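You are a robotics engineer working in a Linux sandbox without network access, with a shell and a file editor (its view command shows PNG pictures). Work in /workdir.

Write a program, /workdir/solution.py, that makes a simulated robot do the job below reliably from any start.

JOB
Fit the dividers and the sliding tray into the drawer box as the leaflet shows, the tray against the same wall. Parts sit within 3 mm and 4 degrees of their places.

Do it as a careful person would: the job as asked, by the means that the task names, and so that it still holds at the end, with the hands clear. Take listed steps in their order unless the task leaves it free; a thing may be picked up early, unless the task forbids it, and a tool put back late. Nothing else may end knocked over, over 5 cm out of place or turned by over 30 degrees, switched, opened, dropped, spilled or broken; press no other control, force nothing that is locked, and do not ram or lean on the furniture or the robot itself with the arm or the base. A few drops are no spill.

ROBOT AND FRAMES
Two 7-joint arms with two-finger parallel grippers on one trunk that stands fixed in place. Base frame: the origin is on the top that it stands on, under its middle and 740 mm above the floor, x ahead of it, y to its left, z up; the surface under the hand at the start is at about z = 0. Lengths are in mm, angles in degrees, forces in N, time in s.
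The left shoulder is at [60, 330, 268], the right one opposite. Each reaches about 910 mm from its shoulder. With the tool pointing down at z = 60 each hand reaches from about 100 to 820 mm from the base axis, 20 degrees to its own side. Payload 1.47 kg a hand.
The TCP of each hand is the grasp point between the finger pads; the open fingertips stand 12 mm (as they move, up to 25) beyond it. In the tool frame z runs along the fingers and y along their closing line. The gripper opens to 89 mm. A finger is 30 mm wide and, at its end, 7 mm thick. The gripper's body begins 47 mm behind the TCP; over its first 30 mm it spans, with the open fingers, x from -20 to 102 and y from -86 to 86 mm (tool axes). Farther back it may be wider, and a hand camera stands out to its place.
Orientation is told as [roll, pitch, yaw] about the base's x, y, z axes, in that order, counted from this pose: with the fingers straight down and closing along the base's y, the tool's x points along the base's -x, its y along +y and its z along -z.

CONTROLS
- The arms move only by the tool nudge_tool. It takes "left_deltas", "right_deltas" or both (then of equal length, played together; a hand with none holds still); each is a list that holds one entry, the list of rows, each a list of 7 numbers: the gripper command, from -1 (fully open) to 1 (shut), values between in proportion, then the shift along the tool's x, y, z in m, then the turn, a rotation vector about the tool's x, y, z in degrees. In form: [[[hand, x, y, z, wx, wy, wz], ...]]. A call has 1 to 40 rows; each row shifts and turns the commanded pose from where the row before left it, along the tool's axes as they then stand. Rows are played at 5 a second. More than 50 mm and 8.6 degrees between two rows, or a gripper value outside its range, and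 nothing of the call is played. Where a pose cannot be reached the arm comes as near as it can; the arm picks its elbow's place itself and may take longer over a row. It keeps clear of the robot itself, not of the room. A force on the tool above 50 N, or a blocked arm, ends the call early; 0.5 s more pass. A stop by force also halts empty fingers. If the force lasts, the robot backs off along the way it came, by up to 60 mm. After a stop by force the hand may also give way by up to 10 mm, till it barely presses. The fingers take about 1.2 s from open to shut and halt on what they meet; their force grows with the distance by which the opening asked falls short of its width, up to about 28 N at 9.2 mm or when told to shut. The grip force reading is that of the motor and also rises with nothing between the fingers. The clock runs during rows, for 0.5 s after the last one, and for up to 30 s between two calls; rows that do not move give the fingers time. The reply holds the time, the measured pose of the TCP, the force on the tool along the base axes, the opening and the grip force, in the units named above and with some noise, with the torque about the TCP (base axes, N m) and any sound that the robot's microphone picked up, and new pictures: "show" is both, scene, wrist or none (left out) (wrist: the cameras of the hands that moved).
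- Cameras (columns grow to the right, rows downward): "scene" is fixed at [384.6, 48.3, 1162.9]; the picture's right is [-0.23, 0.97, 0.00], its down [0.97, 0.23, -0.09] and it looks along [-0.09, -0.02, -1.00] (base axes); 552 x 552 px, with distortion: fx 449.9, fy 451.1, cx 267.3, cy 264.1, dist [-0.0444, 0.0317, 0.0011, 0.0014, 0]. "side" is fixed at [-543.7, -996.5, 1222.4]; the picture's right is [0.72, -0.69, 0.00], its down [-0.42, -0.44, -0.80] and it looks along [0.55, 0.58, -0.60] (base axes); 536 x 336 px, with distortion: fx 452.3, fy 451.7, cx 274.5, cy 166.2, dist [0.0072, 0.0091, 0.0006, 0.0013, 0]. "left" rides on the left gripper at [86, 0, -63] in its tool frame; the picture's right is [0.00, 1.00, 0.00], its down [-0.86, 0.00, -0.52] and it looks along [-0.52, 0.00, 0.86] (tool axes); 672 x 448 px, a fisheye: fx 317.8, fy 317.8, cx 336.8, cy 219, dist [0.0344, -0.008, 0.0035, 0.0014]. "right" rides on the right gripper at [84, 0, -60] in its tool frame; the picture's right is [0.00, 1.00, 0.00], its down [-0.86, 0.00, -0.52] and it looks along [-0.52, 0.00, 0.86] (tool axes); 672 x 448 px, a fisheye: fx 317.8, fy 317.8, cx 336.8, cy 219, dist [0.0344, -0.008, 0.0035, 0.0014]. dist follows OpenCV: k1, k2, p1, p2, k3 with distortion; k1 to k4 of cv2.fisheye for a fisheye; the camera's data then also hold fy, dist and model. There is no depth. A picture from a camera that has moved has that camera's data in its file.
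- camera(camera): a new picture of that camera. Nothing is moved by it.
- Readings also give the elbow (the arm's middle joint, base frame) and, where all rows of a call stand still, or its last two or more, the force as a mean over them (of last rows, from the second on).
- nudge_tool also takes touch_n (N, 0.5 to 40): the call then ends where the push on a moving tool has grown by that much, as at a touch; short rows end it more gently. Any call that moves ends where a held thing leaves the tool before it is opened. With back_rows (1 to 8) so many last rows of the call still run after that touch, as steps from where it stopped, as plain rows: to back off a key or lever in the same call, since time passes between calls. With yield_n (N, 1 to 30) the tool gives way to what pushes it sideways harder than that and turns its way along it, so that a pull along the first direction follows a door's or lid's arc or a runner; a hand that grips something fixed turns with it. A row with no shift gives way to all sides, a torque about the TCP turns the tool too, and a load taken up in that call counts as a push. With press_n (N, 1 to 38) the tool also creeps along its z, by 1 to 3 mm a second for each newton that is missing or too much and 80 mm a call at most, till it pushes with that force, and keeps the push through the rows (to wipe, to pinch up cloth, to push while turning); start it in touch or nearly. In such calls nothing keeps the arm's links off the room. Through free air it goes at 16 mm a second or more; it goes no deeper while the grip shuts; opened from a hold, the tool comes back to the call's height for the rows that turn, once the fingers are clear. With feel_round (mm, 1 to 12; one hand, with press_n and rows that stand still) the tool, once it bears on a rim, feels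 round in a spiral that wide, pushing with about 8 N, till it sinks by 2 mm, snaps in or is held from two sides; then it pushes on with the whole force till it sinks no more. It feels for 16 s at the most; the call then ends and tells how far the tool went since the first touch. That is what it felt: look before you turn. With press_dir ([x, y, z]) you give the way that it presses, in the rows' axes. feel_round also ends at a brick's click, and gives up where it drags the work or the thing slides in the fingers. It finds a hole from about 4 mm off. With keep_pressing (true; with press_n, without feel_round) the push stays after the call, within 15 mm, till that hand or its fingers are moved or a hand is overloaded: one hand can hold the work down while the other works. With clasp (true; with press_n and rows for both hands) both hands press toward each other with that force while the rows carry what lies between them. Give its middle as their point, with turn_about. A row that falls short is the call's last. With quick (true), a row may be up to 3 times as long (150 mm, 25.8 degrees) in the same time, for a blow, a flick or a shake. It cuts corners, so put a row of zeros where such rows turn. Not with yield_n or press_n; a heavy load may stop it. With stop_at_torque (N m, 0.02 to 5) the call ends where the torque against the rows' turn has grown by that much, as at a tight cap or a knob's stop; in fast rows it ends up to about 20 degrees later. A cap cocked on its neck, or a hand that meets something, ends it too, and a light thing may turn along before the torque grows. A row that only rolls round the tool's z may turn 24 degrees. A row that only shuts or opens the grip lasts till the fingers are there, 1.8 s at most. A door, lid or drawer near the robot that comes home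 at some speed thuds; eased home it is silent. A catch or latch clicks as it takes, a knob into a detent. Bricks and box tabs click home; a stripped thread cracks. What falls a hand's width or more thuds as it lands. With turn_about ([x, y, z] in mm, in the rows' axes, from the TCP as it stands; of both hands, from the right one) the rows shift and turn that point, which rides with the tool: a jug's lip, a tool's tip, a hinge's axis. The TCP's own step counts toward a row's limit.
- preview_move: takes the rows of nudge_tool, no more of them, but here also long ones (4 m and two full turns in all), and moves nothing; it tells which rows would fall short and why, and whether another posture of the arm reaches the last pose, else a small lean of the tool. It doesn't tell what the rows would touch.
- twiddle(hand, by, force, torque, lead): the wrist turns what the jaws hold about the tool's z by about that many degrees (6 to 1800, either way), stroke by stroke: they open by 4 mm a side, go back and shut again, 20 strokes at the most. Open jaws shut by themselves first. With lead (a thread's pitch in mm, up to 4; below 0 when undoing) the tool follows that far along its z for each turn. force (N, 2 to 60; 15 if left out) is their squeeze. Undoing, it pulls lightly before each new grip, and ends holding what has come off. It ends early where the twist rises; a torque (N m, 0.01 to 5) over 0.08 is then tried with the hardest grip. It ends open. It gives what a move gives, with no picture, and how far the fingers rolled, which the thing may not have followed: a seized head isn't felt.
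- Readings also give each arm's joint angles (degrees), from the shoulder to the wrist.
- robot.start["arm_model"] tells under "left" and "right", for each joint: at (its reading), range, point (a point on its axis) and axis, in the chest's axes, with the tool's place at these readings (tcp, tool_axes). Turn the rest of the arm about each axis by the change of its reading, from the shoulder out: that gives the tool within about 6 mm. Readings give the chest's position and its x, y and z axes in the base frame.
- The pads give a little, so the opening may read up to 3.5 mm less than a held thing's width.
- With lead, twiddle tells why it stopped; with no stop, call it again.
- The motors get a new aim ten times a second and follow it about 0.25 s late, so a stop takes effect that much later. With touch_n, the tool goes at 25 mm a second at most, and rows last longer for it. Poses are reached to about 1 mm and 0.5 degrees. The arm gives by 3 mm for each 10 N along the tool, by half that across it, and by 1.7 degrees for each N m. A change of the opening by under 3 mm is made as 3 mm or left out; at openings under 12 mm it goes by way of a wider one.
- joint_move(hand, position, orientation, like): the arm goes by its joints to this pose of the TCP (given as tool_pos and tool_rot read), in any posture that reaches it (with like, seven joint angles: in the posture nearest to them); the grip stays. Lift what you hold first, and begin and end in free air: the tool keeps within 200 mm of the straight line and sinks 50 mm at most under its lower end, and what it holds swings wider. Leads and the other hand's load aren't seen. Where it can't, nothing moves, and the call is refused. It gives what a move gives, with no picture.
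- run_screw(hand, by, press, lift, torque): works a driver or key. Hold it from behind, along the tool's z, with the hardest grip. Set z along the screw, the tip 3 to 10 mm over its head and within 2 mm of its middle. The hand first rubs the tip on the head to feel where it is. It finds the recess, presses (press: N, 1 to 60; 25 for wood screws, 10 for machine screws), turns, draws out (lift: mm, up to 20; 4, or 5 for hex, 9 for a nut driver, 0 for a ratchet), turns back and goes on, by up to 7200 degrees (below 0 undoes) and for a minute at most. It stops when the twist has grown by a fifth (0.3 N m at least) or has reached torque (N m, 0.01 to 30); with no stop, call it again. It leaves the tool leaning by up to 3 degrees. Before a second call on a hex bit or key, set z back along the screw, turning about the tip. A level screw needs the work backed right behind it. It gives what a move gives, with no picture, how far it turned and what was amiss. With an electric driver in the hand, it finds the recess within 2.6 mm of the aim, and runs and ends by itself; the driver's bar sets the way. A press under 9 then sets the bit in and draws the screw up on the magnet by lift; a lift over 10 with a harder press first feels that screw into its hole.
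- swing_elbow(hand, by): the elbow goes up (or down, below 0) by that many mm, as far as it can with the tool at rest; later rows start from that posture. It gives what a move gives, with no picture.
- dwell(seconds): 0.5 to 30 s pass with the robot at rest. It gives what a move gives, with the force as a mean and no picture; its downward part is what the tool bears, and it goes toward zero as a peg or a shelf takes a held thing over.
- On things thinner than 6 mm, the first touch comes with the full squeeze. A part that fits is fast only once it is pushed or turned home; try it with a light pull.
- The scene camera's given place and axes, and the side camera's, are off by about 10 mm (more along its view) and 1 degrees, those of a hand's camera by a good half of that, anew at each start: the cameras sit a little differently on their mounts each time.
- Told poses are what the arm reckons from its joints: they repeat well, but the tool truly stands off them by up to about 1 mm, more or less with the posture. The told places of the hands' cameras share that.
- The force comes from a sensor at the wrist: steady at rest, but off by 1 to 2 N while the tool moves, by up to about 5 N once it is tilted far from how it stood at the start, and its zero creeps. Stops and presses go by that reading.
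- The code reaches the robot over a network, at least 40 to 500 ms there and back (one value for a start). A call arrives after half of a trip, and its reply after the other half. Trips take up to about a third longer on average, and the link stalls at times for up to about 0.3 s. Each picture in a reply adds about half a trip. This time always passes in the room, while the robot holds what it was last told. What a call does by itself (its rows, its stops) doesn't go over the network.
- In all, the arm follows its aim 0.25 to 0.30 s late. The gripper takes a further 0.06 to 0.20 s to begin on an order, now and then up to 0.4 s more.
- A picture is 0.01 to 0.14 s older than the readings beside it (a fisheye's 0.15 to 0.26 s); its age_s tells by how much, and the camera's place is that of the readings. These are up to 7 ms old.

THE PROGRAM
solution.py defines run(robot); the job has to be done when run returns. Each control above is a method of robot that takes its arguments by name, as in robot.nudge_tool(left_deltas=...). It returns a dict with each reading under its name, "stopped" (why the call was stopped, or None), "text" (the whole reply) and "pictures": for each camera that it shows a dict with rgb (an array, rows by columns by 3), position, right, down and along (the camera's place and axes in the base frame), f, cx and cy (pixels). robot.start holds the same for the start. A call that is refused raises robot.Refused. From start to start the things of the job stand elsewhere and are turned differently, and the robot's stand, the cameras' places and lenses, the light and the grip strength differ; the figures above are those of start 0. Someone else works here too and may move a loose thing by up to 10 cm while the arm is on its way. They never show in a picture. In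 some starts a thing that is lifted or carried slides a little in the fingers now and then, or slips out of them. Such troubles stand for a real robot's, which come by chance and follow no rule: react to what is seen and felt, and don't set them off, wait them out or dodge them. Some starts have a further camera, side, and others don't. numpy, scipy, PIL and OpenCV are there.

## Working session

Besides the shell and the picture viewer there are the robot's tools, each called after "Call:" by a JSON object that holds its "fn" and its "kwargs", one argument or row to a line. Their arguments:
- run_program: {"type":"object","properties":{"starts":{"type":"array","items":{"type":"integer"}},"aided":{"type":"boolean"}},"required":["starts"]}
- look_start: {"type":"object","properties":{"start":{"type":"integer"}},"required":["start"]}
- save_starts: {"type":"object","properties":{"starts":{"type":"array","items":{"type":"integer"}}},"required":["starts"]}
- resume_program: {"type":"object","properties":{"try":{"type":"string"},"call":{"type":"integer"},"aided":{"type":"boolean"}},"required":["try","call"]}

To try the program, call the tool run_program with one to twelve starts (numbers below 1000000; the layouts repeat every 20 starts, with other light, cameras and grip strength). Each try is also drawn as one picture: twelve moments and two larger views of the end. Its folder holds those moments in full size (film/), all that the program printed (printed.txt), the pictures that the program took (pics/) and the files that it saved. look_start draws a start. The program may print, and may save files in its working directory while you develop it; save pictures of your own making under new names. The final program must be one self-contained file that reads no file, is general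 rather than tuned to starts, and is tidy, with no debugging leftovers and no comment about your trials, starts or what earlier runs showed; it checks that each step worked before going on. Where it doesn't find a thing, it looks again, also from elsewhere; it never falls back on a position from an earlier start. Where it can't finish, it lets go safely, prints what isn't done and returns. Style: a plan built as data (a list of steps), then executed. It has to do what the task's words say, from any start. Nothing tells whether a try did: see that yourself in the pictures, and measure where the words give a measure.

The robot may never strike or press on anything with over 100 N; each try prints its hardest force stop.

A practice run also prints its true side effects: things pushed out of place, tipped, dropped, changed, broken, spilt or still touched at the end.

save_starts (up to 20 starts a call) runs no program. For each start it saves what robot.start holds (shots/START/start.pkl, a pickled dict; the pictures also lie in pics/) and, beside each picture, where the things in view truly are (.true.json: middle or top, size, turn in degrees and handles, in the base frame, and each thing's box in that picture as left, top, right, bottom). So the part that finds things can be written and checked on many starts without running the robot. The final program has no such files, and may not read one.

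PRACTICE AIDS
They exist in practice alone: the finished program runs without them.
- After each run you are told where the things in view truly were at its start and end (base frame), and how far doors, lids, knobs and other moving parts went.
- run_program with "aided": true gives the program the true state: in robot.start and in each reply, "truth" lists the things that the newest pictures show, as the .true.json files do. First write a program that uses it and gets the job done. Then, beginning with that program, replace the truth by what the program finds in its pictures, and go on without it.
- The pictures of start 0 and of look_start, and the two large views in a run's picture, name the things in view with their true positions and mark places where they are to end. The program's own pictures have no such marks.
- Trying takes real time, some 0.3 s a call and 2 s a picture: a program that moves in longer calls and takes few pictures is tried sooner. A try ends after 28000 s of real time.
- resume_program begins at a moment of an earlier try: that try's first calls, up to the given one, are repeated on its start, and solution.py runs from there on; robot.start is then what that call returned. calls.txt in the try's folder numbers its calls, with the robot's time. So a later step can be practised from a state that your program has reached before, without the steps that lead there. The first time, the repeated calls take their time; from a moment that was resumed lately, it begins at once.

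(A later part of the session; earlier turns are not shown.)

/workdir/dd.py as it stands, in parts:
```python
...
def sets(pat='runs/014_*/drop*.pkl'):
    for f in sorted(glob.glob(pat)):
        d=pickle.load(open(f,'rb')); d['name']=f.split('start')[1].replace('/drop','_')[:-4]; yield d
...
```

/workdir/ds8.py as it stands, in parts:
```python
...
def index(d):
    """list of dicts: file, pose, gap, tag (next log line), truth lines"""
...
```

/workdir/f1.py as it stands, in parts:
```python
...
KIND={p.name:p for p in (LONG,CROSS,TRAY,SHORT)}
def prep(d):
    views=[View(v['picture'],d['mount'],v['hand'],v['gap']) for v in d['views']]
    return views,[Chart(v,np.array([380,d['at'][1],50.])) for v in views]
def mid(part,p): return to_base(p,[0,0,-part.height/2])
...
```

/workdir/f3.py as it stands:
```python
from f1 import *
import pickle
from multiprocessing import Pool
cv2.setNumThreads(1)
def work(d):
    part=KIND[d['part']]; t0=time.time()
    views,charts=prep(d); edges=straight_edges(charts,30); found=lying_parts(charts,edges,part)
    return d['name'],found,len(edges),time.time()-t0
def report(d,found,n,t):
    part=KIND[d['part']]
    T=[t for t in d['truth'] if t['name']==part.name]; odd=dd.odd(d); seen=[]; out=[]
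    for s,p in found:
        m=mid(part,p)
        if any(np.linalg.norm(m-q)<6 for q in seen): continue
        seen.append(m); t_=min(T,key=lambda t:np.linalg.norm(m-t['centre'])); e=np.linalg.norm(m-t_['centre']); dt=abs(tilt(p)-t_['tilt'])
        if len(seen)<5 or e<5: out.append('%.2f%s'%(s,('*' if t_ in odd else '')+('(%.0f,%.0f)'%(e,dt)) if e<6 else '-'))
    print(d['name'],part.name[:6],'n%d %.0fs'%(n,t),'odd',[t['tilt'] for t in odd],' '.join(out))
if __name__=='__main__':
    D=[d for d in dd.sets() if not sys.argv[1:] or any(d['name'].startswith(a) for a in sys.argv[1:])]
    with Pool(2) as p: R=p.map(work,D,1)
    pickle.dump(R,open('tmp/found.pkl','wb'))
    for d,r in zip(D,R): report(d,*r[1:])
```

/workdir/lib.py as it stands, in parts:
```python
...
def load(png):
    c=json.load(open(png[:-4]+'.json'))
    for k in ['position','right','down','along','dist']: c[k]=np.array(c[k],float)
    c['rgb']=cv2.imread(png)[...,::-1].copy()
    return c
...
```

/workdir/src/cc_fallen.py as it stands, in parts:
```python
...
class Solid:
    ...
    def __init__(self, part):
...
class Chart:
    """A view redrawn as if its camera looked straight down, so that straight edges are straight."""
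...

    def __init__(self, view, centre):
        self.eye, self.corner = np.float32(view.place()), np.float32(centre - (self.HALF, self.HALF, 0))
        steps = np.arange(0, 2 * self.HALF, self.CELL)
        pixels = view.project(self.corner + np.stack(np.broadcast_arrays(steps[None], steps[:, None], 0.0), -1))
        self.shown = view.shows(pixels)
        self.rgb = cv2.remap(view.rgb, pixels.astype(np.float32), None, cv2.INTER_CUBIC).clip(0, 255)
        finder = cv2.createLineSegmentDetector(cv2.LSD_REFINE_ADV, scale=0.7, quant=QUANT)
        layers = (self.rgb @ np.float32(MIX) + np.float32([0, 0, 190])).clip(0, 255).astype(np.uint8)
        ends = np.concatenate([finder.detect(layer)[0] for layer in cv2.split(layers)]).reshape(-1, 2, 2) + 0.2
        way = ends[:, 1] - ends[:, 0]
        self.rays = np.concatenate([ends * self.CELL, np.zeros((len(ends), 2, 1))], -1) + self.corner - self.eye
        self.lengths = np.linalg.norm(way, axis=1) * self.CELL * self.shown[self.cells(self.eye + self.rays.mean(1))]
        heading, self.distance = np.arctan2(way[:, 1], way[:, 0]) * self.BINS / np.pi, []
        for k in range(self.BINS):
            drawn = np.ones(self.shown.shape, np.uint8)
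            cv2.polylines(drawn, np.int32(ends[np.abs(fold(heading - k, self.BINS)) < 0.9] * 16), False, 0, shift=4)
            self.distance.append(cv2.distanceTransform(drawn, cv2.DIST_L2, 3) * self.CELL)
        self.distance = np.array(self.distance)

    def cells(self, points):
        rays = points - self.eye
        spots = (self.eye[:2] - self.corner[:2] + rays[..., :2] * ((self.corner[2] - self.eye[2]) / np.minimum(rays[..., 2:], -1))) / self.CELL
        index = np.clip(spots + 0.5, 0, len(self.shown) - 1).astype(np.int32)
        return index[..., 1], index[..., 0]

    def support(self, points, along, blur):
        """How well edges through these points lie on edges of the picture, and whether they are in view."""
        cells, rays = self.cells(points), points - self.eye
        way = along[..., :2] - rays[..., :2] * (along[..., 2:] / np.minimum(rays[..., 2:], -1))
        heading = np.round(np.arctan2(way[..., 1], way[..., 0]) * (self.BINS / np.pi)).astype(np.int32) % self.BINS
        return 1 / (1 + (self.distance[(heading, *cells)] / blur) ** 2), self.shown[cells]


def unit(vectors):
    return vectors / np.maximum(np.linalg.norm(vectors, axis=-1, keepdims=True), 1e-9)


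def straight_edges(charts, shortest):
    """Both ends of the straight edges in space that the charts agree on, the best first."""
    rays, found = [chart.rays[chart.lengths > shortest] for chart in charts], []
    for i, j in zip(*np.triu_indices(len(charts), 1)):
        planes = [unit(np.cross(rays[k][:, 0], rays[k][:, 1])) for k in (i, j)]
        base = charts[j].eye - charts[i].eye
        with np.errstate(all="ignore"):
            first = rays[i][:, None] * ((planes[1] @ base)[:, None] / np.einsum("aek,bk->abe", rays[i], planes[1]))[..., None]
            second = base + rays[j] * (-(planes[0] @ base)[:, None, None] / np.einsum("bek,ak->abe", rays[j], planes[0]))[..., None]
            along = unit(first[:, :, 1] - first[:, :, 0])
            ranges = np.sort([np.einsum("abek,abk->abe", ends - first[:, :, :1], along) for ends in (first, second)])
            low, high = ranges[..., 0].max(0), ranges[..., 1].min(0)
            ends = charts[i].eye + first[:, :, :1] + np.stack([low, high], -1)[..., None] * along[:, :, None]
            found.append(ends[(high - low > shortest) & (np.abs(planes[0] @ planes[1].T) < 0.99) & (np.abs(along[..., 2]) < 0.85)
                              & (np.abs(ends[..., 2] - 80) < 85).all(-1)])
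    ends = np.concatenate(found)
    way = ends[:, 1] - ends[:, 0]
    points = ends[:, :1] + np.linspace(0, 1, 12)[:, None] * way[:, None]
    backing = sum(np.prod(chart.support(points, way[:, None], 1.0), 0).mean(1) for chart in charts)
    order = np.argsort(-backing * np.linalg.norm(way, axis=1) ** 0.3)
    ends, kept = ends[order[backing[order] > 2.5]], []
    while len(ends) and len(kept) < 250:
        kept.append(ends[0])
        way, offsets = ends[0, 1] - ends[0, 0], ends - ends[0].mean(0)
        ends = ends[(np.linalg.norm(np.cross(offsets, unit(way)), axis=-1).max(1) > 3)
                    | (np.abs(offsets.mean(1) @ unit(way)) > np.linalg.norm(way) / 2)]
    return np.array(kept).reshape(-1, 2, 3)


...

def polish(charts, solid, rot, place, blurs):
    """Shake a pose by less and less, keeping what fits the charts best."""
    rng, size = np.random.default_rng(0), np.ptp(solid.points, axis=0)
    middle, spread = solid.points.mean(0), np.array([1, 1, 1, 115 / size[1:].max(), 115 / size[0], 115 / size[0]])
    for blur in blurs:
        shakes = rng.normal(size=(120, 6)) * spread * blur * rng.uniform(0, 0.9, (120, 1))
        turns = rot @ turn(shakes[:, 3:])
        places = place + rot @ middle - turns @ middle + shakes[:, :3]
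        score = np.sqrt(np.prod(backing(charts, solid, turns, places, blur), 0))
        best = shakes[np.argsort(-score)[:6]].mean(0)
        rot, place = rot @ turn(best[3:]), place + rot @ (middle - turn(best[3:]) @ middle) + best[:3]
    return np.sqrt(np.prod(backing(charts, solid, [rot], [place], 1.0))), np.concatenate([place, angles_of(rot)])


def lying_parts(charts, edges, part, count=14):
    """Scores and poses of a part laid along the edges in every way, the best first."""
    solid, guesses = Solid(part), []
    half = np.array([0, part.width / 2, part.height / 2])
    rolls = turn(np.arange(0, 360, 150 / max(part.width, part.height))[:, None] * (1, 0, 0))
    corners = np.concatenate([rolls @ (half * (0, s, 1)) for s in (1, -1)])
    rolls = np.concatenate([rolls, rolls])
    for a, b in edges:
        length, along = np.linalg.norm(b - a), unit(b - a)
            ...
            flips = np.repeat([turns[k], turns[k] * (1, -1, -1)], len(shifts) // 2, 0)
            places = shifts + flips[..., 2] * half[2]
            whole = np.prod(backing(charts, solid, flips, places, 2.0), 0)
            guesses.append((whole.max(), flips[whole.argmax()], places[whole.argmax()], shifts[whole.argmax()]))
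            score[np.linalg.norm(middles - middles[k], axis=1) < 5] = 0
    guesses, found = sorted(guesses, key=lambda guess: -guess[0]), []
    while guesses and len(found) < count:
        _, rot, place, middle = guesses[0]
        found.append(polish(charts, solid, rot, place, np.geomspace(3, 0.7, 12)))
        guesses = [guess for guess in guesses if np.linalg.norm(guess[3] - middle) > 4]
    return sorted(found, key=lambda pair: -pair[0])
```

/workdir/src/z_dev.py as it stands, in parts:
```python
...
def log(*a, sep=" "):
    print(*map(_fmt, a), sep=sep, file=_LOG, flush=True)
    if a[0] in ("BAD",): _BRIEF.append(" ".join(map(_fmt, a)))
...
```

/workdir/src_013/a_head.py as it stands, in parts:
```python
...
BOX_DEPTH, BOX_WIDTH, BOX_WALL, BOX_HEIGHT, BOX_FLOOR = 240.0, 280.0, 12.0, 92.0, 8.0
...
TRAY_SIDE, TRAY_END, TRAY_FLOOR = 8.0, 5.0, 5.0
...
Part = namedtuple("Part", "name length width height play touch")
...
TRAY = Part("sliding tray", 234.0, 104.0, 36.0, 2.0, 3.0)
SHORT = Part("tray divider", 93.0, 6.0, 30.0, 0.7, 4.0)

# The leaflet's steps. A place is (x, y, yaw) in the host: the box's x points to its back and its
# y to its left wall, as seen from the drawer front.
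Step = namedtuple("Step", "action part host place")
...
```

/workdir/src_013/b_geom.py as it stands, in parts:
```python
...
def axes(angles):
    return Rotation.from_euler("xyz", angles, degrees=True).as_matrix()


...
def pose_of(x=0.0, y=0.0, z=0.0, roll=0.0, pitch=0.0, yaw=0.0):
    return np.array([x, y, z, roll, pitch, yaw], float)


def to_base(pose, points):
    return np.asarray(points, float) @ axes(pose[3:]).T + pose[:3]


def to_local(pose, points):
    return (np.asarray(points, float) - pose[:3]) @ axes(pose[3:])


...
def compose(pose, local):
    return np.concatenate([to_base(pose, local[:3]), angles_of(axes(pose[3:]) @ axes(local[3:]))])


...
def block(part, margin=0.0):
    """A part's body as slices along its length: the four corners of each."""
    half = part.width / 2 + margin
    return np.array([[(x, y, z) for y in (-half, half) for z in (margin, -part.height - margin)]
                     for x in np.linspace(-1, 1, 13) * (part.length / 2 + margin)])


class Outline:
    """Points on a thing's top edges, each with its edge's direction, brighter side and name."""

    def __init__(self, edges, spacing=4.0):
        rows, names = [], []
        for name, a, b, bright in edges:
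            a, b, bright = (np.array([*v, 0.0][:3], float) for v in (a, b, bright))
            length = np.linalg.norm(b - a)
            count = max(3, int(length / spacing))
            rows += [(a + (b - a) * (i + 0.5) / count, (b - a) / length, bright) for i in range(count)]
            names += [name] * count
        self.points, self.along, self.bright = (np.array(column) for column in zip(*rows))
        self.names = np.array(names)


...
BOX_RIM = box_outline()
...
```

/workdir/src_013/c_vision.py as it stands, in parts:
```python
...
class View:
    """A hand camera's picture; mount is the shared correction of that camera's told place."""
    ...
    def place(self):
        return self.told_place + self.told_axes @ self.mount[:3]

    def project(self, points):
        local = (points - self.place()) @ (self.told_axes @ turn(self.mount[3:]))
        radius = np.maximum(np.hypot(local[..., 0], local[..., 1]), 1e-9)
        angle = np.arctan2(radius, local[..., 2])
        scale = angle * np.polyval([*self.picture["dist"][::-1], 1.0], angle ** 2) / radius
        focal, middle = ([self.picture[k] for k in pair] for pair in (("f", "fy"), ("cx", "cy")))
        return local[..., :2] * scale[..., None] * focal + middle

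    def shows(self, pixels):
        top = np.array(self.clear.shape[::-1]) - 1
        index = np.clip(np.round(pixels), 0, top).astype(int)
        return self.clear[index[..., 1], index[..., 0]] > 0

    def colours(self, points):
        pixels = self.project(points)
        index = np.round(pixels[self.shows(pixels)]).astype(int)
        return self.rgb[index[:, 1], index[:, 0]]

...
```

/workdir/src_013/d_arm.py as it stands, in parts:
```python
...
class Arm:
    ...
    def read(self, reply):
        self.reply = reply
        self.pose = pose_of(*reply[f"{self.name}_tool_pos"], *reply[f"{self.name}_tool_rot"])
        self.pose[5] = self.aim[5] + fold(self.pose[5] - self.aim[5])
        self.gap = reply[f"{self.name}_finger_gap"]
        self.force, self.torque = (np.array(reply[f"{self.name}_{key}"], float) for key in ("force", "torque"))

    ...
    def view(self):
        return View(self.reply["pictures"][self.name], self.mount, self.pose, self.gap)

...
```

```bash
cd /workdir && cat > f4.py <<'E'
from f1 import *
import pickle
R={r[0]:r[1] for r in pickle.load(open('tmp/found.pkl','rb'))}
def facecols(views,part,p):
    x,y,h=part.length/2,part.width/2,part.height; out={}
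    xs=np.linspace(-x+8,x-8,16)
    F={'top':([(a,0,0) for a in xs],(0,0,1)),'bot':([(a,0,-h) for a in xs],(0,0,-1)),
       '+':([(a,y,z) for a in xs for z in (-h*.25,-h*.5,-h*.75)],(0,1,0)),'-':([(a,-y,z) for a in xs for z in (-h*.25,-h*.5,-h*.75)],(0,-1,0))}
    for k,(pts,n) in F.items():
        pts=np.array(pts); C=[]
        for v in views:
            e=unit(to_local(p,v.place())-pts)@n>0.25
            C.append(v.colours(to_base(p,pts[e])))
        C=np.concatenate(C)
        if len(C)>10: out[k]=C
    return out
def hs(C): 
    L=np.log(C+4.); return (L[:,1]-L[:,2])/np.maximum(L[:,0]-L[:,2],.01), L[:,0]-L[:,2], L[:,0]-L[:,1]
np.set_printoptions(precision=2)
for d in dd.sets():
    part=KIND[d['part']]
    if part is TRAY: continue
    views=[View(v['picture'],d['mount'],v['hand'],v['gap']) for v in d['views']]
    B=np.concatenate([v.colours(to_base(d['hosts']['box'],BOX_RIM.points+4*BOX_RIM.bright)) for v in views])
    T=[t for t in d['truth'] if t['name']==part.name]
    if not len(B): continue
    for s,p in R[d['name']][:1]:
        if min(np.linalg.norm(mid(part,p)-t['centre']) for t in T)<3:
            print(d['name'],part.name[:5],'box',np.median(B,0).round(),np.median(hs(B),1),*[(k,np.median(C,0).round().tolist(),np.round(np.percentile(hs(C)[0],[25,50,75]),2).tolist(),round(float(np.median(hs(C)[1])),2)) for k,C in facecols(views,part,p).items()])
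E
python3 f4.py
```

```text
131_0 long  box [223. 213. 148.] [0.88 0.41 0.05] ('top', [132.0, 107.0, 65.0], [0.66, 0.72, 0.91], 0.77) ('+', [221.0, 207.0, 154.0], [0.73, 0.78, 0.82], 0.39)
131_1 cross box [220. 212. 151.] [0.9  0.37 0.04] ('top', [192.0, 137.0, 84.0], [0.57, 0.58, 0.59], 0.79) ('-', [96.0, 60.0, 33.0], [0.55, 0.56, 0.57], 1.05)
131_2 tray  box [252. 237. 167.] [0.86 0.39 0.06] ('bot', [253.0, 231.0, 171.0], [0.77, 0.78, 0.81], 0.36) ('+', [105.0, 81.0, 52.0], [0.61, 0.62, 0.63], 0.66) ('-', [116.0, 85.0, 52.0], [0.61, 0.62, 0.63], 0.77)
131_4 long  box [217. 203. 141.] [0.87 0.43 0.06] ('top', [143.0, 115.0, 72.0], [0.67, 0.69, 0.7], 0.72) ('-', [221.0, 199.0, 139.0], [0.73, 0.77, 0.78], 0.45)
132_1 long  box [217. 196. 137.] [0.75 0.48 0.12] ('bot', [149.0, 114.0, 78.0], [0.58, 0.59, 0.6], 0.58) ('+', [220.0, 191.0, 144.0], [0.65, 0.65, 0.66], 0.41)
132_3 cross box [226. 206. 147.] [0.75 0.42 0.1 ] ('top', [210.0, 153.0, 105.0], [0.51, 0.53, 0.54], 0.67) ('+', [78.0, 47.0, 26.0], [0.51, 0.53, 0.54], 1.01)
133_0 long  box [250. 219. 141.] [0.75 0.57 0.13] ('top', [242.0, 201.0, 138.0], [0.64, 0.66, 0.69], 0.54) ('+', [75.0, 51.0, 34.0], [0.52, 0.53, 0.55], 0.77) ('-', [103.0, 70.0, 40.0], [0.57, 0.59, 0.59], 0.85)
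133_3 cross box [254. 229. 152.] [0.78 0.5  0.1 ] ('top', [239.0, 168.0, 100.0], [0.57, 0.59, 0.61], 0.85) ('+', [122.0, 66.0, 32.0], [0.53, 0.54, 0.55], 1.27)
134_7 tray  box [225. 215. 159.] [0.87 0.34 0.04] ('bot', [140.0, 119.0, 73.0], [0.66, 0.68, 0.74], 0.55) ('+', [217.0, 198.0, 144.0], [0.72, 0.75, 0.76], 0.42)
134_9 tray  box [224. 212. 157.] [0.86 0.36 0.05] ('top', [227.0, 212.0, 170.0], [0.75, 0.77, 0.78], 0.28) ('+', [118.0, 90.0, 59.0], [0.6, 0.61, 0.62], 0.67) ('-', [76.0, 57.0, 39.0], [0.56, 0.57, 0.58], 0.63)
135_0 long  box [241. 224. 156.] [0.83 0.44 0.07] ('top', [216.0, 180.0, 126.0], [0.65, 0.68, 0.7], 0.51) ('+', [153.0, 114.0, 68.0], [0.63, 0.64, 0.66], 0.76)
135_1 cross box [249. 227. 153.] [0.81 0.48 0.09] ('top', [229.0, 164.0, 102.0], [0.57, 0.59, 0.6], 0.79) ('-', [103.0, 61.0, 31.0], [0.54, 0.56, 0.57], 1.11)
135_2 tray  box [237. 218. 147.] [0.83 0.47 0.08] ('top', [99.0, 77.0, 46.0], [0.66, 0.67, 0.68], 0.71) ('+', [217.0, 184.0, 124.0], [0.69, 0.71, 0.73], 0.54)
135_4 long  box [235. 213. 143.] [0.81 0.48 0.09] ('top', [169.0, 127.0, 65.0], [0.69, 0.7, 0.71], 0.9) ('+', [235.0, 205.0, 141.0], [0.7, 0.72, 0.73], 0.51)
136_7 tray  box [215. 185. 121.] [0.74 0.57 0.15] ('top', [209.0, 169.0, 119.0], [0.62, 0.63, 0.65], 0.56) ('-', [127.0, 86.0, 49.0], [0.58, 0.58, 0.59], 0.9)
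136_8 tray  box [215. 185. 119.] [0.74 0.57 0.15] ('top', [209.0, 165.0, 114.0], [0.62, 0.64, 0.66], 0.56) ('+', [124.0, 84.0, 50.0], [0.56, 0.57, 0.58], 0.85)
136_9 tray  box [213. 183. 119.] [0.74 0.57 0.15] ('top', [207.0, 167.0, 114.0], [0.61, 0.63, 0.67], 0.57) ('+', [124.0, 85.0, 50.0], [0.56, 0.57, 0.58], 0.86) ('-', [127.0, 90.0, 55.0], [0.58, 0.59, 0.59], 0.79)
137_0 long  box [232. 205. 138.] [0.77 0.51 0.12] ('top', [210.0, 171.0, 119.0], [0.61, 0.63, 0.68], 0.52) ('+', [103.0, 70.0, 40.0], [0.54, 0.56, 0.58], 0.94)
137_1 cross box [229. 204. 138.] [0.77 0.5  0.11] ('top', [183.0, 120.0, 72.0], [0.51, 0.53, 0.56], 0.89) ('+', [61.0, 34.0, 16.0], [0.53, 0.54, 0.56], 1.18) ('-', [39.0, 19.0, 8.0], [0.47, 0.49, 0.51], 1.24)
137_2 tray  box [211. 194. 137.] [0.79 0.42 0.09] ('bot', [216.0, 195.0, 146.0], [0.72, 0.73, 0.74], 0.39) ('+', [91.0, 67.0, 45.0], [0.58, 0.59, 0.59], 0.66) ('-', [116.0, 85.0, 52.0], [0.6, 0.61, 0.62], 0.77)
137_4 long  box [240. 215. 147.] [0.77 0.48 0.11] ('top', [173.0, 137.0, 81.0], [0.68, 0.69, 0.71], 0.73) ('bot', [151.0, 110.0, 58.0], [0.66, 0.67, 0.68], 0.84) ('-', [237.0, 202.0, 143.0], [0.66, 0.68, 0.69], 0.49)
138_3 cross box [233. 213. 147.] [0.79 0.46 0.1 ] ('top', [220.0, 162.0, 106.0], [0.55, 0.57, 0.6], 0.74) ('+', [89.0, 53.0, 28.0], [0.52, 0.54, 0.55], 1.07)
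138_4 cross box [227. 208. 144.] [0.8  0.46 0.09] ('top', [180.0, 120.0, 69.0], [0.54, 0.56, 0.57], 0.9) ('+', [96.0, 55.0, 25.0], [0.55, 0.57, 0.58], 1.23) ('-', [133.0, 77.0, 35.0], [0.56, 0.57, 0.58], 1.24)
139_7 tray  box [225. 205. 141.] [0.8  0.47 0.09] ('top', [220.0, 187.0, 136.0], [0.66, 0.69, 0.7], 0.45) ('-', [113.0, 81.0, 50.0], [0.6, 0.61, 0.62], 0.8)
139_8 tray  box [215. 196. 134.] [0.8  0.47 0.09] ('top', [207.0, 182.0, 134.0], [0.66, 0.69, 0.7], 0.45) ('-', [106.0, 77.0, 46.0], [0.6, 0.61, 0.62], 0.8)
140_7 tray  box [218. 198. 132.] [0.81 0.48 0.09] ('bot', [230.0, 201.0, 140.0], [0.72, 0.72, 0.73], 0.49) ('+', [116.0, 90.0, 58.0], [0.62, 0.63, 0.64], 0.66) ('-', [96.0, 75.0, 49.0], [0.62, 0.63, 0.63], 0.67)
140_8 tray  box [203. 179. 112.] [0.79 0.55 0.12] ('bot', [179.0, 146.0, 101.0], [0.65, 0.67, 0.71], 0.54) ('+', [86.0, 63.0, 38.0], [0.59, 0.6, 0.61], 0.77) ('-', [130.0, 97.0, 60.0], [0.61, 0.62, 0.64], 0.74)
141_3 cross box [241. 218. 152.] [0.78 0.46 0.1 ] ('top', [217.0, 157.0, 104.0], [0.54, 0.55, 0.57], 0.74) ('+', [96.0, 56.0, 29.0], [0.53, 0.54, 0.55], 1.11)
```

```bash
cd /workdir && python3 - <<'E'
import pickle,numpy as np
s=pickle.load(open('shots/0/start.pkl','rb'))
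print(s.keys())
import pprint; pprint.pprint(s['arm_model'],width=200)
for k in range(0,20,3):
    s=pickle.load(open(f'shots/{k}/start.pkl','rb')); print(s['left_tool_pos'],s['left_tool_rot'],s['left_joint angles'],s['right_tool_pos'],s['right_joint angles'])
E
grep -rn "preview_move" --include=*.py . | grep -v "^./runs" | head; ls runs/002_* runs/003_*
```

```text
dict_keys(['stopped', 'text', 'clock', 'left_tool_pos', 'left_tool_rot', 'left_force', 'left_torque', 'left_finger_gap', 'left_grasp_force', 'left_joint angles', 'left_elbow', 'right_tool_pos', 'right_tool_rot', 'right_force', 'right_torque', 'right_finger_gap', 'right_grasp_force', 'right_joint angles', 'right_elbow', 'chest position', 'chest axes', 'pictures', 'arm_model'])
{'left': {'at': [-45.83, -27.68, 20.26, 124.25, 9.34, 82.05, 150.95],
          'axis': [[0.0, 0.0, -1.0], [-0.7173, 0.6967, 0.0], [0.3236, 0.3332, -0.8856], [-0.4593, 0.8736, 0.1608], [-0.8659, -0.4807, 0.1381], [-0.4854, 0.8743, 0.0002], [-0.0001, -0.0002, 1.0]],
          'point': [[60.0, 330.0, 0.0], [60.0, 330.0, 0.0], [-34.8, 232.4, 259.5], [8.6, 251.0, 282.4], [320.5, 409.8, 310.8], [320.5, 409.8, 310.8], [387.0, 446.7, 213.8]],
          'range': [[-175.0, 175.0], [-116.0, 118.0], [-175.0, 175.0], [-3.0, 181.0], [-175.0, 175.0], [-95.0, 178.0], [-175.0, 175.0]],
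          'slides': [False, False, False, False, False, False, False],
          'tcp': [387.0, 446.7, 64.0],
          'tool_axes': [[-1.0, 0.0002, -0.0001], [0.0002, 1.0, 0.0002], [0.0001, 0.0002, -1.0]]},
 'right': {'at': [43.61, -14.53, 4.91, 106.89, 1.23, 87.59, -131.68],
           'axis': [[0.0, 0.0, 1.0], [-0.6897, 0.7241, 0.0], [-0.1817, -0.173, 0.968], [-0.7472, 0.6643, -0.0215], [0.6645, 0.7461, -0.0421], [-0.7467, 0.6651, 0.0], [0.0, 0.0, -1.0]],
           'point': [[60.0, -330.0, 0.0], [60.0, -330.0, 0.0], [6.8, -380.7, 283.7], [40.3, -342.5, 296.8], [268.9, -83.5, 359.8], [268.9, -83.5, 359.8], [319.4, -26.7, 262.8]],
           'range': [[-175.0, 175.0], [-116.0, 118.0], [-175.0, 175.0], [-3.0, 181.0], [-175.0, 175.0], [-95.0, 178.0], [-175.0, 175.0]],
           'slides': [False, False, False, False, False, False, False],
           'tcp': [319.4, -26.7, 113.0],
           'tool_axes': [[-1.0, 0.0002, 0.0], [0.0002, 1.0, 0.0], [0.0, 0.0, -1.0]]}}
[386.9, 446.6, 332.1] [0.0, 0.0, 0.0] [-45.8, -27.7, 20.3, 124.2, 9.3, 82.0, 151.0] [319.4, -26.8, 381.0] [43.6, -14.5, 4.9, 106.9, 1.2, 87.6, -131.7]
[377.1, 105.5, 340.3] [0.1, 0.0, -0.1] [44.2, -17.6, -7.4, 116.3, -2.3, 81.2, -142.6] [395.0, -241.1, 307.1] [75.3, -40.4, -44.1, 127.2, -27.0, 84.9, -138.5]
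[411.1, 213.8, 295.6] [-0.1, -0.1, 0.1] [77.3, -33.8, -46.3, 125.7, -24.0, 79.9, -139.2] [383.7, -78.6, 289.6] [42.7, -13.3, -4.4, 120.7, -1.1, 72.5, -141.3]
[344.3, 186.4, 382.3] [0.0, -0.1, 0.1] [63.7, -34.0, -24.7, 118.7, -13.6, 92.7, -137.8] [376.0, -109.8, 348.0] [56.1, -19.0, -17.5, 115.4, -5.6, 82.9, -139.8]
[365.3, 140.5, 368.0] [0.2, -0.1, -0.1] [62.9, -25.0, -23.5, 115.8, -9.9, 87.5, -138.3] [374.4, -114.3, 362.5] [55.2, -19.4, -16.8, 113.5, -5.5, 85.2, -140.3]
[423.7, 485.4, 370.6] [0.0, -0.2, 0.0] [-67.4, -20.2, 35.6, 109.4, 11.7, 87.1, 145.9] [319.1, -27.0, 384.9] [43.6, -14.4, 4.9, 106.1, 1.2, 88.3, -131.7]
[323.1, 221.1, 362.7] [0.0, 0.0, 0.0] [50.5, -39.6, -17.9, 126.8, -11.3, 91.4, -143.8] [368.9, -131.4, 370.4] [58.0, -22.4, -19.6, 114.2, -7.4, 87.2, -139.9]
runs/002_start1:
calls.txt
film
film.png
pics
printed.txt
solution.py

runs/003_start1:
calls.txt
film
film.png
pics
printed.txt
solution.py
```

```bash
cd /workdir && python3 - <<'E'
s=open('src/b_geom.py').read()
s=s.replace('''class Outline:''','''def unit(vectors):
    return vectors / np.maximum(np.linalg.norm(vectors, axis=-1, keepdims=True), 1e-9)


def bricks(part, pose):
    """A part or the box as solid bricks, each its middle's pose and its half size."""
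    half = np.array([part.length, part.width, part.height]) / 2
    middle = compose(pose, pose_of(z=-half[2]))
    if part not in WALLS:
        return [(middle, half)]
    found = []
    for axis, sign in ((0, 1), (0, -1), (1, 1), (1, -1), (2, -1)):
        along = np.arange(3) == axis
        found.append((compose(middle, pose_of(*along * sign * (half - WALLS[part][axis] / 2))),
                      np.where(along, WALLS[part][axis] / 2, half)))
    return found


def clearance(points, world):
    """How far each point is from the nearest brick; below 0 inside one."""
    return np.min([(np.abs(to_local(middle, points)) - half).max(-1) for middle, half in world], 0)


class Outline:''')
open('src/b_geom.py','w').write(s)
s=open('src/a_head.py').read()
s=s.replace('''SHORT = Part("tray divider", 93.0, 6.0, 30.0, 0.7, 4.0)
''','''SHORT = Part("tray divider", 93.0, 6.0, 30.0, 0.7, 4.0)
BOX = Part("box", BOX_DEPTH + 2 * BOX_WALL, BOX_WIDTH + 2 * BOX_WALL, BOX_HEIGHT, 0, 0)
WALLS = {BOX: (BOX_WALL, BOX_WALL, BOX_FLOOR), TRAY: (TRAY_END, TRAY_SIDE, TRAY_FLOOR)}
''')
open('src/a_head.py','w').write(s)
s=open('src/cc_fallen.py').read()
a=s.index("def unit"); b=s.index("def straight_edges")
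s=s[:a]+s[b:]
s=s.replace("def __init__(self, view, centre):","def __init__(self, view, centre, world):")
s=s.replace('''        pixels = view.project(self.corner + np.stack(np.broadcast_arrays(steps[None], steps[:, None], 0.0), -1))
        self.shown = view.shows(pixels)
''','''        grid = self.corner + np.stack(np.broadcast_arrays(steps[None], steps[:, None], 0.0), -1)
        pixels = view.project(grid)
        self.cover = np.where(view.shows(pixels), self._known_heights(grid[1::3, 1::3], world).repeat(3, 0).repeat(3, 1), np.inf)
''')
s=s.replace("self.shown[self.cells(self.eye + self.rays.mean(1))]","(self.cover[self.cells(self.eye + self.rays.mean(1))] < np.inf)")
s=s.replace("np.ones(self.shown.shape, np.uint8)","np.ones(self.cover.shape, np.uint8)").replace("len(self.shown) - 1","len(self.cover) - 1")
s=s.replace("blur) ** 2), self.shown[cells]","blur) ** 2), points[..., 2] > self.cover[cells]")
s=s.replace('''    def cells(self''','''    def _known_heights(self, grid, world):
        """The heights at which the rays through the grid first meet something that is known to be there."""
        rays, heights = grid - self.eye + 1e-6, np.full(grid.shape[:2], -4.0)
        for middle, half in world:
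            sides = (np.multiply.outer((1, -1), half + 1.5) - to_local(middle, self.eye))[:, None, None] / (rays @ axes(middle[3:]))
            enter, leave = sides.min(0).max(-1), sides.max(0).min(-1)
            height = self.eye[2] + enter * rays[..., 2] - 4 * (middle[2] + half[2] < 25)
            heights = np.where(enter < leave, np.maximum(heights, height), heights)
        return heights

    def cells(self''')
s=s.replace("backing[order] > 2.5","backing[order] > 1.6")
open('src/cc_fallen.py','w').write(s)
s=open('f1.py').read()
s=s.replace('''    return views,[Chart(v,np.array([380,d['at'][1],50.])) for v in views]''','''    box=d['hosts']['box']; world=bricks(BOX,box)+[(compose(box,pose_of(-141,0,-42)),np.array([9,160,50.])),(compose(box,pose_of(-10,0,-98)),np.array([160,410,6.]))]
    odd=dd.odd(d)
    for t in d['truth']:
        if t['name'] in KIND and (t not in odd or 3<t['tilt']<7 and t['centre'][2]==35) and t['tilt']<7:
            p=KIND[t['name']]; world+=bricks(p,pose_of(*t['centre'][:2],t['centre'][2]+p.height/2,yaw=t['yaw']+90*(p is TRAY)))
    return views,[Chart(v,np.array([380,d['at'][1],50.]),world) for v in views]''')
open('f1.py','w').write(s)
E
OMP_NUM_THREADS=1 OPENBLAS_NUM_THREADS=1 python3 f3.py
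```

```text
131_0 long d n250 10s odd [90] 0.78*(2,0) 0.52- 0.51(4,2) 0.49-
131_1 cross  n250 8s odd [6, 125] 0.65*(1,1) 0.63(3,1) 0.55(4,1) 0.51-
131_2 tray d n250 4s odd [] 0.54- 0.54- 0.52(3,179) 0.51(3,1) 0.48(4,2)
131_3 slidin n250 12s odd [0] 0.78*(0,180) 0.60- 0.55- 0.49-
131_4 long d n250 10s odd [143, 76] 0.75*(2,0) 0.53- 0.43- 0.43-
132_1 long d n250 8s odd [115] 0.84*(1,1) 0.41- 0.39- 0.38-
132_3 cross  n250 8s odd [0, 5] 0.59(3,0) 0.48- 0.45- 0.45-
132_4 cross  n250 9s odd [0, 5] 0.50- 0.47- 0.46- 0.42-
132_5 slidin n250 12s odd [0] 0.70*(1,0) 0.45- 0.44- 0.41-
133_0 long d n250 9s odd [] 0.50- 0.44(4,1) 0.44- 0.42-
133_3 cross  n250 8s odd [] 0.43(3,178) 0.42- 0.41- 0.41(3,2)
133_4 cross  n250 14s odd [] 0.50- 0.45- 0.43- 0.42-
133_5 slidin n250 21s odd [10] 0.82*(0,160) 0.49- 0.48- 0.46-
134_7 tray d n250 26s odd [90] 0.73*(2,2) 0.48*(5,42) 0.46- 0.45-
134_8 tray d n250 8s odd [90] 0.54- 0.49- 0.46- 0.45-
134_9 tray d n250 4s odd [90] 0.53- 0.52- 0.49- 0.47-
135_0 long d n250 11s odd [25] 0.76*(1,0) 0.50- 0.48- 0.44-
135_1 cross  n250 8s odd [6] 0.50- 0.49(2,0) 0.48- 0.46- 0.44(3,2)
135_2 tray d n250 4s odd [90] 0.76*(1,1) 0.54- 0.51(3,180) 0.50- 0.47(3,1)
135_3 slidin n250 12s odd [90] 0.66*(1,0) 0.46- 0.44- 0.44-
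135_4 long d n250 10s odd [26, 88] 0.75*(1,1) 0.68*(1,2) 0.46- 0.43-
136_7 tray d n250 4s odd [0] 0.61*(1,2) 0.44- 0.43- 0.42-
136_8 tray d n250 5s odd [5, 0] 0.67*(1,0) 0.50*(0,2) 0.48- 0.43-
136_9 tray d n250 5s odd [5, 0] 0.75*(0,0) 0.57*(1,0) 0.51- 0.50-
137_0 long d n250 10s odd [0] 0.63*(1,0) 0.52- 0.52- 0.44-
137_1 cross  n250 8s odd [] 0.52- 0.52(4,3) 0.49- 0.47-
137_2 tray d n250 4s odd [] 0.54- 0.52- 0.51- 0.48(3,178) 0.42(4,180)
137_3 slidin n250 12s odd [2] 0.77*(1,176) 0.49- 0.46- 0.44-
137_4 long d n250 10s odd [0, 90] 0.83*(1,0) 0.56- 0.51- 0.50-
138_3 cross  n250 8s odd [] 0.49(4,2) 0.48(5,1) 0.45- 0.41-
138_4 cross  n250 10s odd [13] 0.81*(1,0) 0.51- 0.47- 0.44-
138_5 slidin n250 20s odd [13] 0.75*(1,0) 0.52- 0.43- 0.40-
139_7 tray d n250 5s odd [18] 0.65*(1,144) 0.47- 0.47- 0.47-
139_8 tray d n250 12s odd [18, 118] 0.66*(1,0) 0.49- 0.48- 0.45-
139_9 tray d n250 6s odd [18, 118] 0.50*(1,144) 0.43- 0.38- 0.36-
140_7 tray d n250 4s odd [0] 0.68*(1,1) 0.52(3,1) 0.50- 0.50- 0.50(4,180)
140_8 tray d n250 5s odd [8] 0.54*(1,1) 0.44- 0.41- 0.41-
140_9 tray d n250 4s odd [8] 0.55*(1,2) 0.42- 0.41- 0.39-
141_3 cross  n250 8s odd [28] 0.59(4,0) 0.56*(1,1) 0.47(5,3) 0.46-
141_4 cross  n250 9s odd [28] 0.49- 0.43- 0.42- 0.40-
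141_5 slidin n250 16s odd [180] 0.87*(1,0) 0.46- 0.45- 0.43-
```

```bash
cd /workdir && python3 - <<'E'
s=open('src/cc_fallen.py').read()
a=s.index("def polish")
s=s[:a]+'''def woodenness(charts, part, pose):
    """The share of a part's broad faces in view that look like one plain piece of wood."""
    grid = np.array([(x, 0, z) for x in np.linspace(-0.43, 0.43, 12) * part.length for z in np.linspace(-0.8, -0.2, 5) * part.height])
    colours = []
    for chart in charts:
        eye = to_local(pose, chart.eye)
        points = to_base(pose, grid + (0, np.sign(eye[1]) * part.width / 2, 0))
        cells = chart.cells(points)
        seen = (points[:, 2] > chart.cover[cells]) & (abs(eye[1]) - part.width / 2 > 0.2 * np.linalg.norm(eye))
        colours.append(np.log(chart.rgb[cells][seen] + 8))
    colours = np.concatenate(colours)
    if len(colours) < 20:
        return 0.0
    usual = np.median(colours, 0)
    odd = np.abs(np.diff(colours - usual) @ [[2, 1], [-1, 1]] / (0.12, 0.3)).max(1) > 1
    return np.mean(~odd & (colours[:, 0] > colours[:, 2] + 0.2) & (np.abs(colours - usual)[:, 0] < 0.45))


'''+s[a:]
s=s.replace('''        found.append(polish(charts, solid, rot, place, np.geomspace(3, 0.7, 12)))
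''','''        score, pose = polish(charts, solid, rot, place, np.geomspace(3, 0.7, 12))
        inner = to_base(pose, block(part, -2.9)).reshape(-1, 3)
        found.append((score, pose, woodenness(charts, part, pose), np.mean(clearance(inner, world) < 0)))
''').replace("def lying_parts(charts, edges, part, count=14)","def lying_parts(charts, edges, part, world, count=14)")
open('src/cc_fallen.py','w').write(s)
s=open('f1.py').read()
s=s.replace("world) for v in views]","world) for v in views],world")
open('f1.py','w').write(s)
s=open('f3.py').read()
s=s.replace("views,charts=prep(d)","views,charts,world=prep(d)").replace("lying_parts(charts,edges,part)","lying_parts(charts,edges,part,world)").replace("for s,p in found","for s,p,w,c in found").replace("out.append('%.2f%s'%(s,","out.append('%.2f/%.2f/%.1f%s'%(s,w,c,")
open('f3.py','w').write(s)
E
OMP_NUM_THREADS=1 OPENBLAS_NUM_THREADS=1 python3 f3.py
```

```text
131_0 long d n250 10s odd [90] 0.78/0.99/0.0*(2,0) 0.52/0.00/0.0- 0.51/0.95/0.5(4,2) 0.49/0.90/0.0-
131_1 cross  n250 8s odd [6, 125] 0.65/0.63/0.0*(1,1) 0.63/0.95/0.5(3,1) 0.55/0.91/0.8(4,1) 0.51/0.00/0.0-
131_2 tray d n250 4s odd [] 0.54/1.00/0.0- 0.54/1.00/0.0- 0.52/1.00/1.0(3,179) 0.51/0.00/1.0(3,1) 0.48/0.00/0.7(4,2)
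131_3 slidin n250 12s odd [0] 0.78/0.00/0.0*(0,180) 0.60/0.00/0.1- 0.55/0.00/0.2- 0.49/0.00/0.2-
131_4 long d n250 10s odd [143, 76] 0.75/1.00/0.0*(2,0) 0.53/0.96/0.2- 0.43/0.43/0.0- 0.43/0.17/0.0-
132_1 long d n250 9s odd [115] 0.84/1.00/0.0*(1,1) 0.41/0.16/0.0- 0.39/0.09/0.0- 0.38/0.00/0.5-
132_3 cross  n250 8s odd [0, 5] 0.59/0.98/1.0(3,0) 0.48/0.00/0.9- 0.45/0.81/0.1- 0.45/0.42/0.0-
132_4 cross  n250 8s odd [0, 5] 0.50/0.00/0.0- 0.47/0.11/0.0- 0.46/1.00/0.9- 0.42/0.00/0.0-
132_5 slidin n250 12s odd [0] 0.70/0.88/0.0*(1,0) 0.45/0.50/0.2- 0.44/0.76/0.1- 0.41/0.33/0.0-
133_0 long d n250 9s odd [] 0.50/0.66/0.0- 0.44/0.92/0.5(4,1) 0.44/0.66/0.0- 0.42/0.73/0.0-
133_3 cross  n250 7s odd [] 0.43/0.83/1.0(3,178) 0.42/0.76/0.0- 0.41/0.20/0.0- 0.41/0.94/1.0(3,2)
133_4 cross  n250 13s odd [] 0.50/0.00/0.0- 0.45/0.80/0.9- 0.43/0.46/0.0- 0.42/0.71/0.1-
133_5 slidin n250 20s odd [10] 0.82/1.00/0.0*(0,160) 0.49/0.64/0.0- 0.48/0.13/0.5- 0.46/0.93/0.2-
134_7 tray d n250 26s odd [90] 0.73/1.00/0.0*(2,2) 0.48/1.00/0.5*(5,42) 0.46/0.22/0.2- 0.45/0.00/0.5-
134_8 tray d n250 8s odd [90] 0.54/0.53/0.1- 0.49/0.40/0.2- 0.46/0.54/0.9- 0.45/0.36/0.1-
134_9 tray d n250 4s odd [90] 0.53/0.60/0.1- 0.52/0.06/0.8- 0.49/0.88/0.2- 0.47/0.08/0.4-
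135_0 long d n250 10s odd [25] 0.76/0.95/0.0*(1,0) 0.50/1.00/0.0- 0.48/0.00/0.4- 0.44/0.00/0.4-
135_1 cross  n250 8s odd [6] 0.50/0.93/0.0- 0.49/0.84/1.0(2,0) 0.48/0.96/0.0- 0.46/0.88/0.0- 0.44/0.87/1.0(3,2)
135_2 tray d n250 4s odd [90] 0.76/1.00/0.0*(1,1) 0.54/0.92/0.0- 0.51/0.82/1.0(3,180) 0.50/0.69/0.0- 0.47/0.81/1.0(3,1)
135_3 slidin n250 13s odd [90] 0.66/0.99/0.0*(1,0) 0.46/0.59/0.0- 0.44/0.40/0.0- 0.44/0.93/0.4-
135_4 long d n250 11s odd [26, 88] 0.75/0.98/0.0*(1,1) 0.68/0.95/0.0*(1,2) 0.46/1.00/0.0- 0.43/0.00/0.0-
136_7 tray d n250 4s odd [0] 0.61/1.00/0.0*(1,2) 0.44/0.11/0.1- 0.43/0.52/0.9- 0.42/0.00/0.8-
136_8 tray d n250 5s odd [5, 0] 0.67/0.97/0.0*(1,0) 0.50/1.00/0.0*(0,2) 0.48/0.63/0.0- 0.43/0.65/0.0-
136_9 tray d n250 5s odd [5, 0] 0.75/1.00/0.0*(0,0) 0.57/0.97/0.0*(1,0) 0.51/0.50/0.1- 0.50/0.88/0.5-
137_0 long d n250 10s odd [0] 0.63/0.76/0.0*(1,0) 0.52/1.00/0.0- 0.52/1.00/0.0- 0.44/0.76/0.0-
137_1 cross  n250 8s odd [] 0.52/0.88/0.0- 0.52/0.96/0.5(4,3) 0.49/0.89/0.0- 0.47/0.97/0.5-
137_2 tray d n250 4s odd [] 0.54/0.88/0.0- 0.52/0.89/0.0- 0.51/1.00/0.0- 0.48/0.98/1.0(3,178) 0.42/0.00/0.7(4,180)
137_3 slidin n250 12s odd [2] 0.77/0.93/0.0*(1,176) 0.49/0.63/0.0- 0.46/0.85/0.0- 0.44/0.28/0.0-
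137_4 long d n250 11s odd [0, 90] 0.83/0.96/0.0*(1,0) 0.56/0.89/0.3- 0.51/0.00/0.0- 0.50/0.00/0.0-
138_3 cross  n250 8s odd [] 0.49/0.83/0.5(4,2) 0.48/0.91/0.5(5,1) 0.45/0.50/0.0- 0.41/0.60/0.0-
138_4 cross  n250 10s odd [13] 0.81/0.96/0.0*(1,0) 0.51/0.00/0.0- 0.47/0.44/0.0- 0.44/0.66/0.0-
138_5 slidin n250 22s odd [13] 0.75/1.00/0.0*(1,0) 0.52/0.10/0.0- 0.43/0.00/0.0- 0.40/0.00/0.5-
139_7 tray d n250 5s odd [18] 0.65/0.92/0.0*(1,144) 0.47/1.00/0.0- 0.47/0.83/0.0- 0.47/0.00/0.0-
139_8 tray d n250 13s odd [18, 118] 0.66/0.82/0.0*(1,0) 0.49/1.00/0.0- 0.48/0.92/0.2- 0.45/0.83/0.0-
139_9 tray d n250 6s odd [18, 118] 0.50/0.86/0.0*(1,144) 0.43/0.00/0.5- 0.38/0.00/0.0- 0.36/0.00/0.0-
140_7 tray d n250 5s odd [0] 0.68/1.00/0.0*(1,1) 0.52/0.88/1.0(3,1) 0.50/0.86/0.0- 0.50/0.56/0.0- 0.50/0.75/1.0(4,180)
140_8 tray d n250 5s odd [8] 0.54/0.98/0.0*(1,1) 0.44/0.46/0.1- 0.41/0.77/0.1- 0.41/0.73/0.0-
140_9 tray d n250 5s odd [8] 0.55/0.99/0.0*(1,2) 0.42/0.54/0.6- 0.41/0.31/0.1- 0.39/0.81/0.0-
141_3 cross  n250 9s odd [28] 0.59/0.93/1.0(4,0) 0.56/0.80/0.0*(1,1) 0.47/0.95/0.3(5,3) 0.46/0.87/1.0-
141_4 cross  n250 9s odd [28] 0.49/0.00/0.9- 0.43/0.52/0.0- 0.42/0.64/0.0- 0.40/0.71/0.5-
141_5 slidin n250 18s odd [180] 0.87/0.88/0.0*(1,0) 0.46/0.00/0.2- 0.45/0.00/0.1- 0.43/0.60/0.0-
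```

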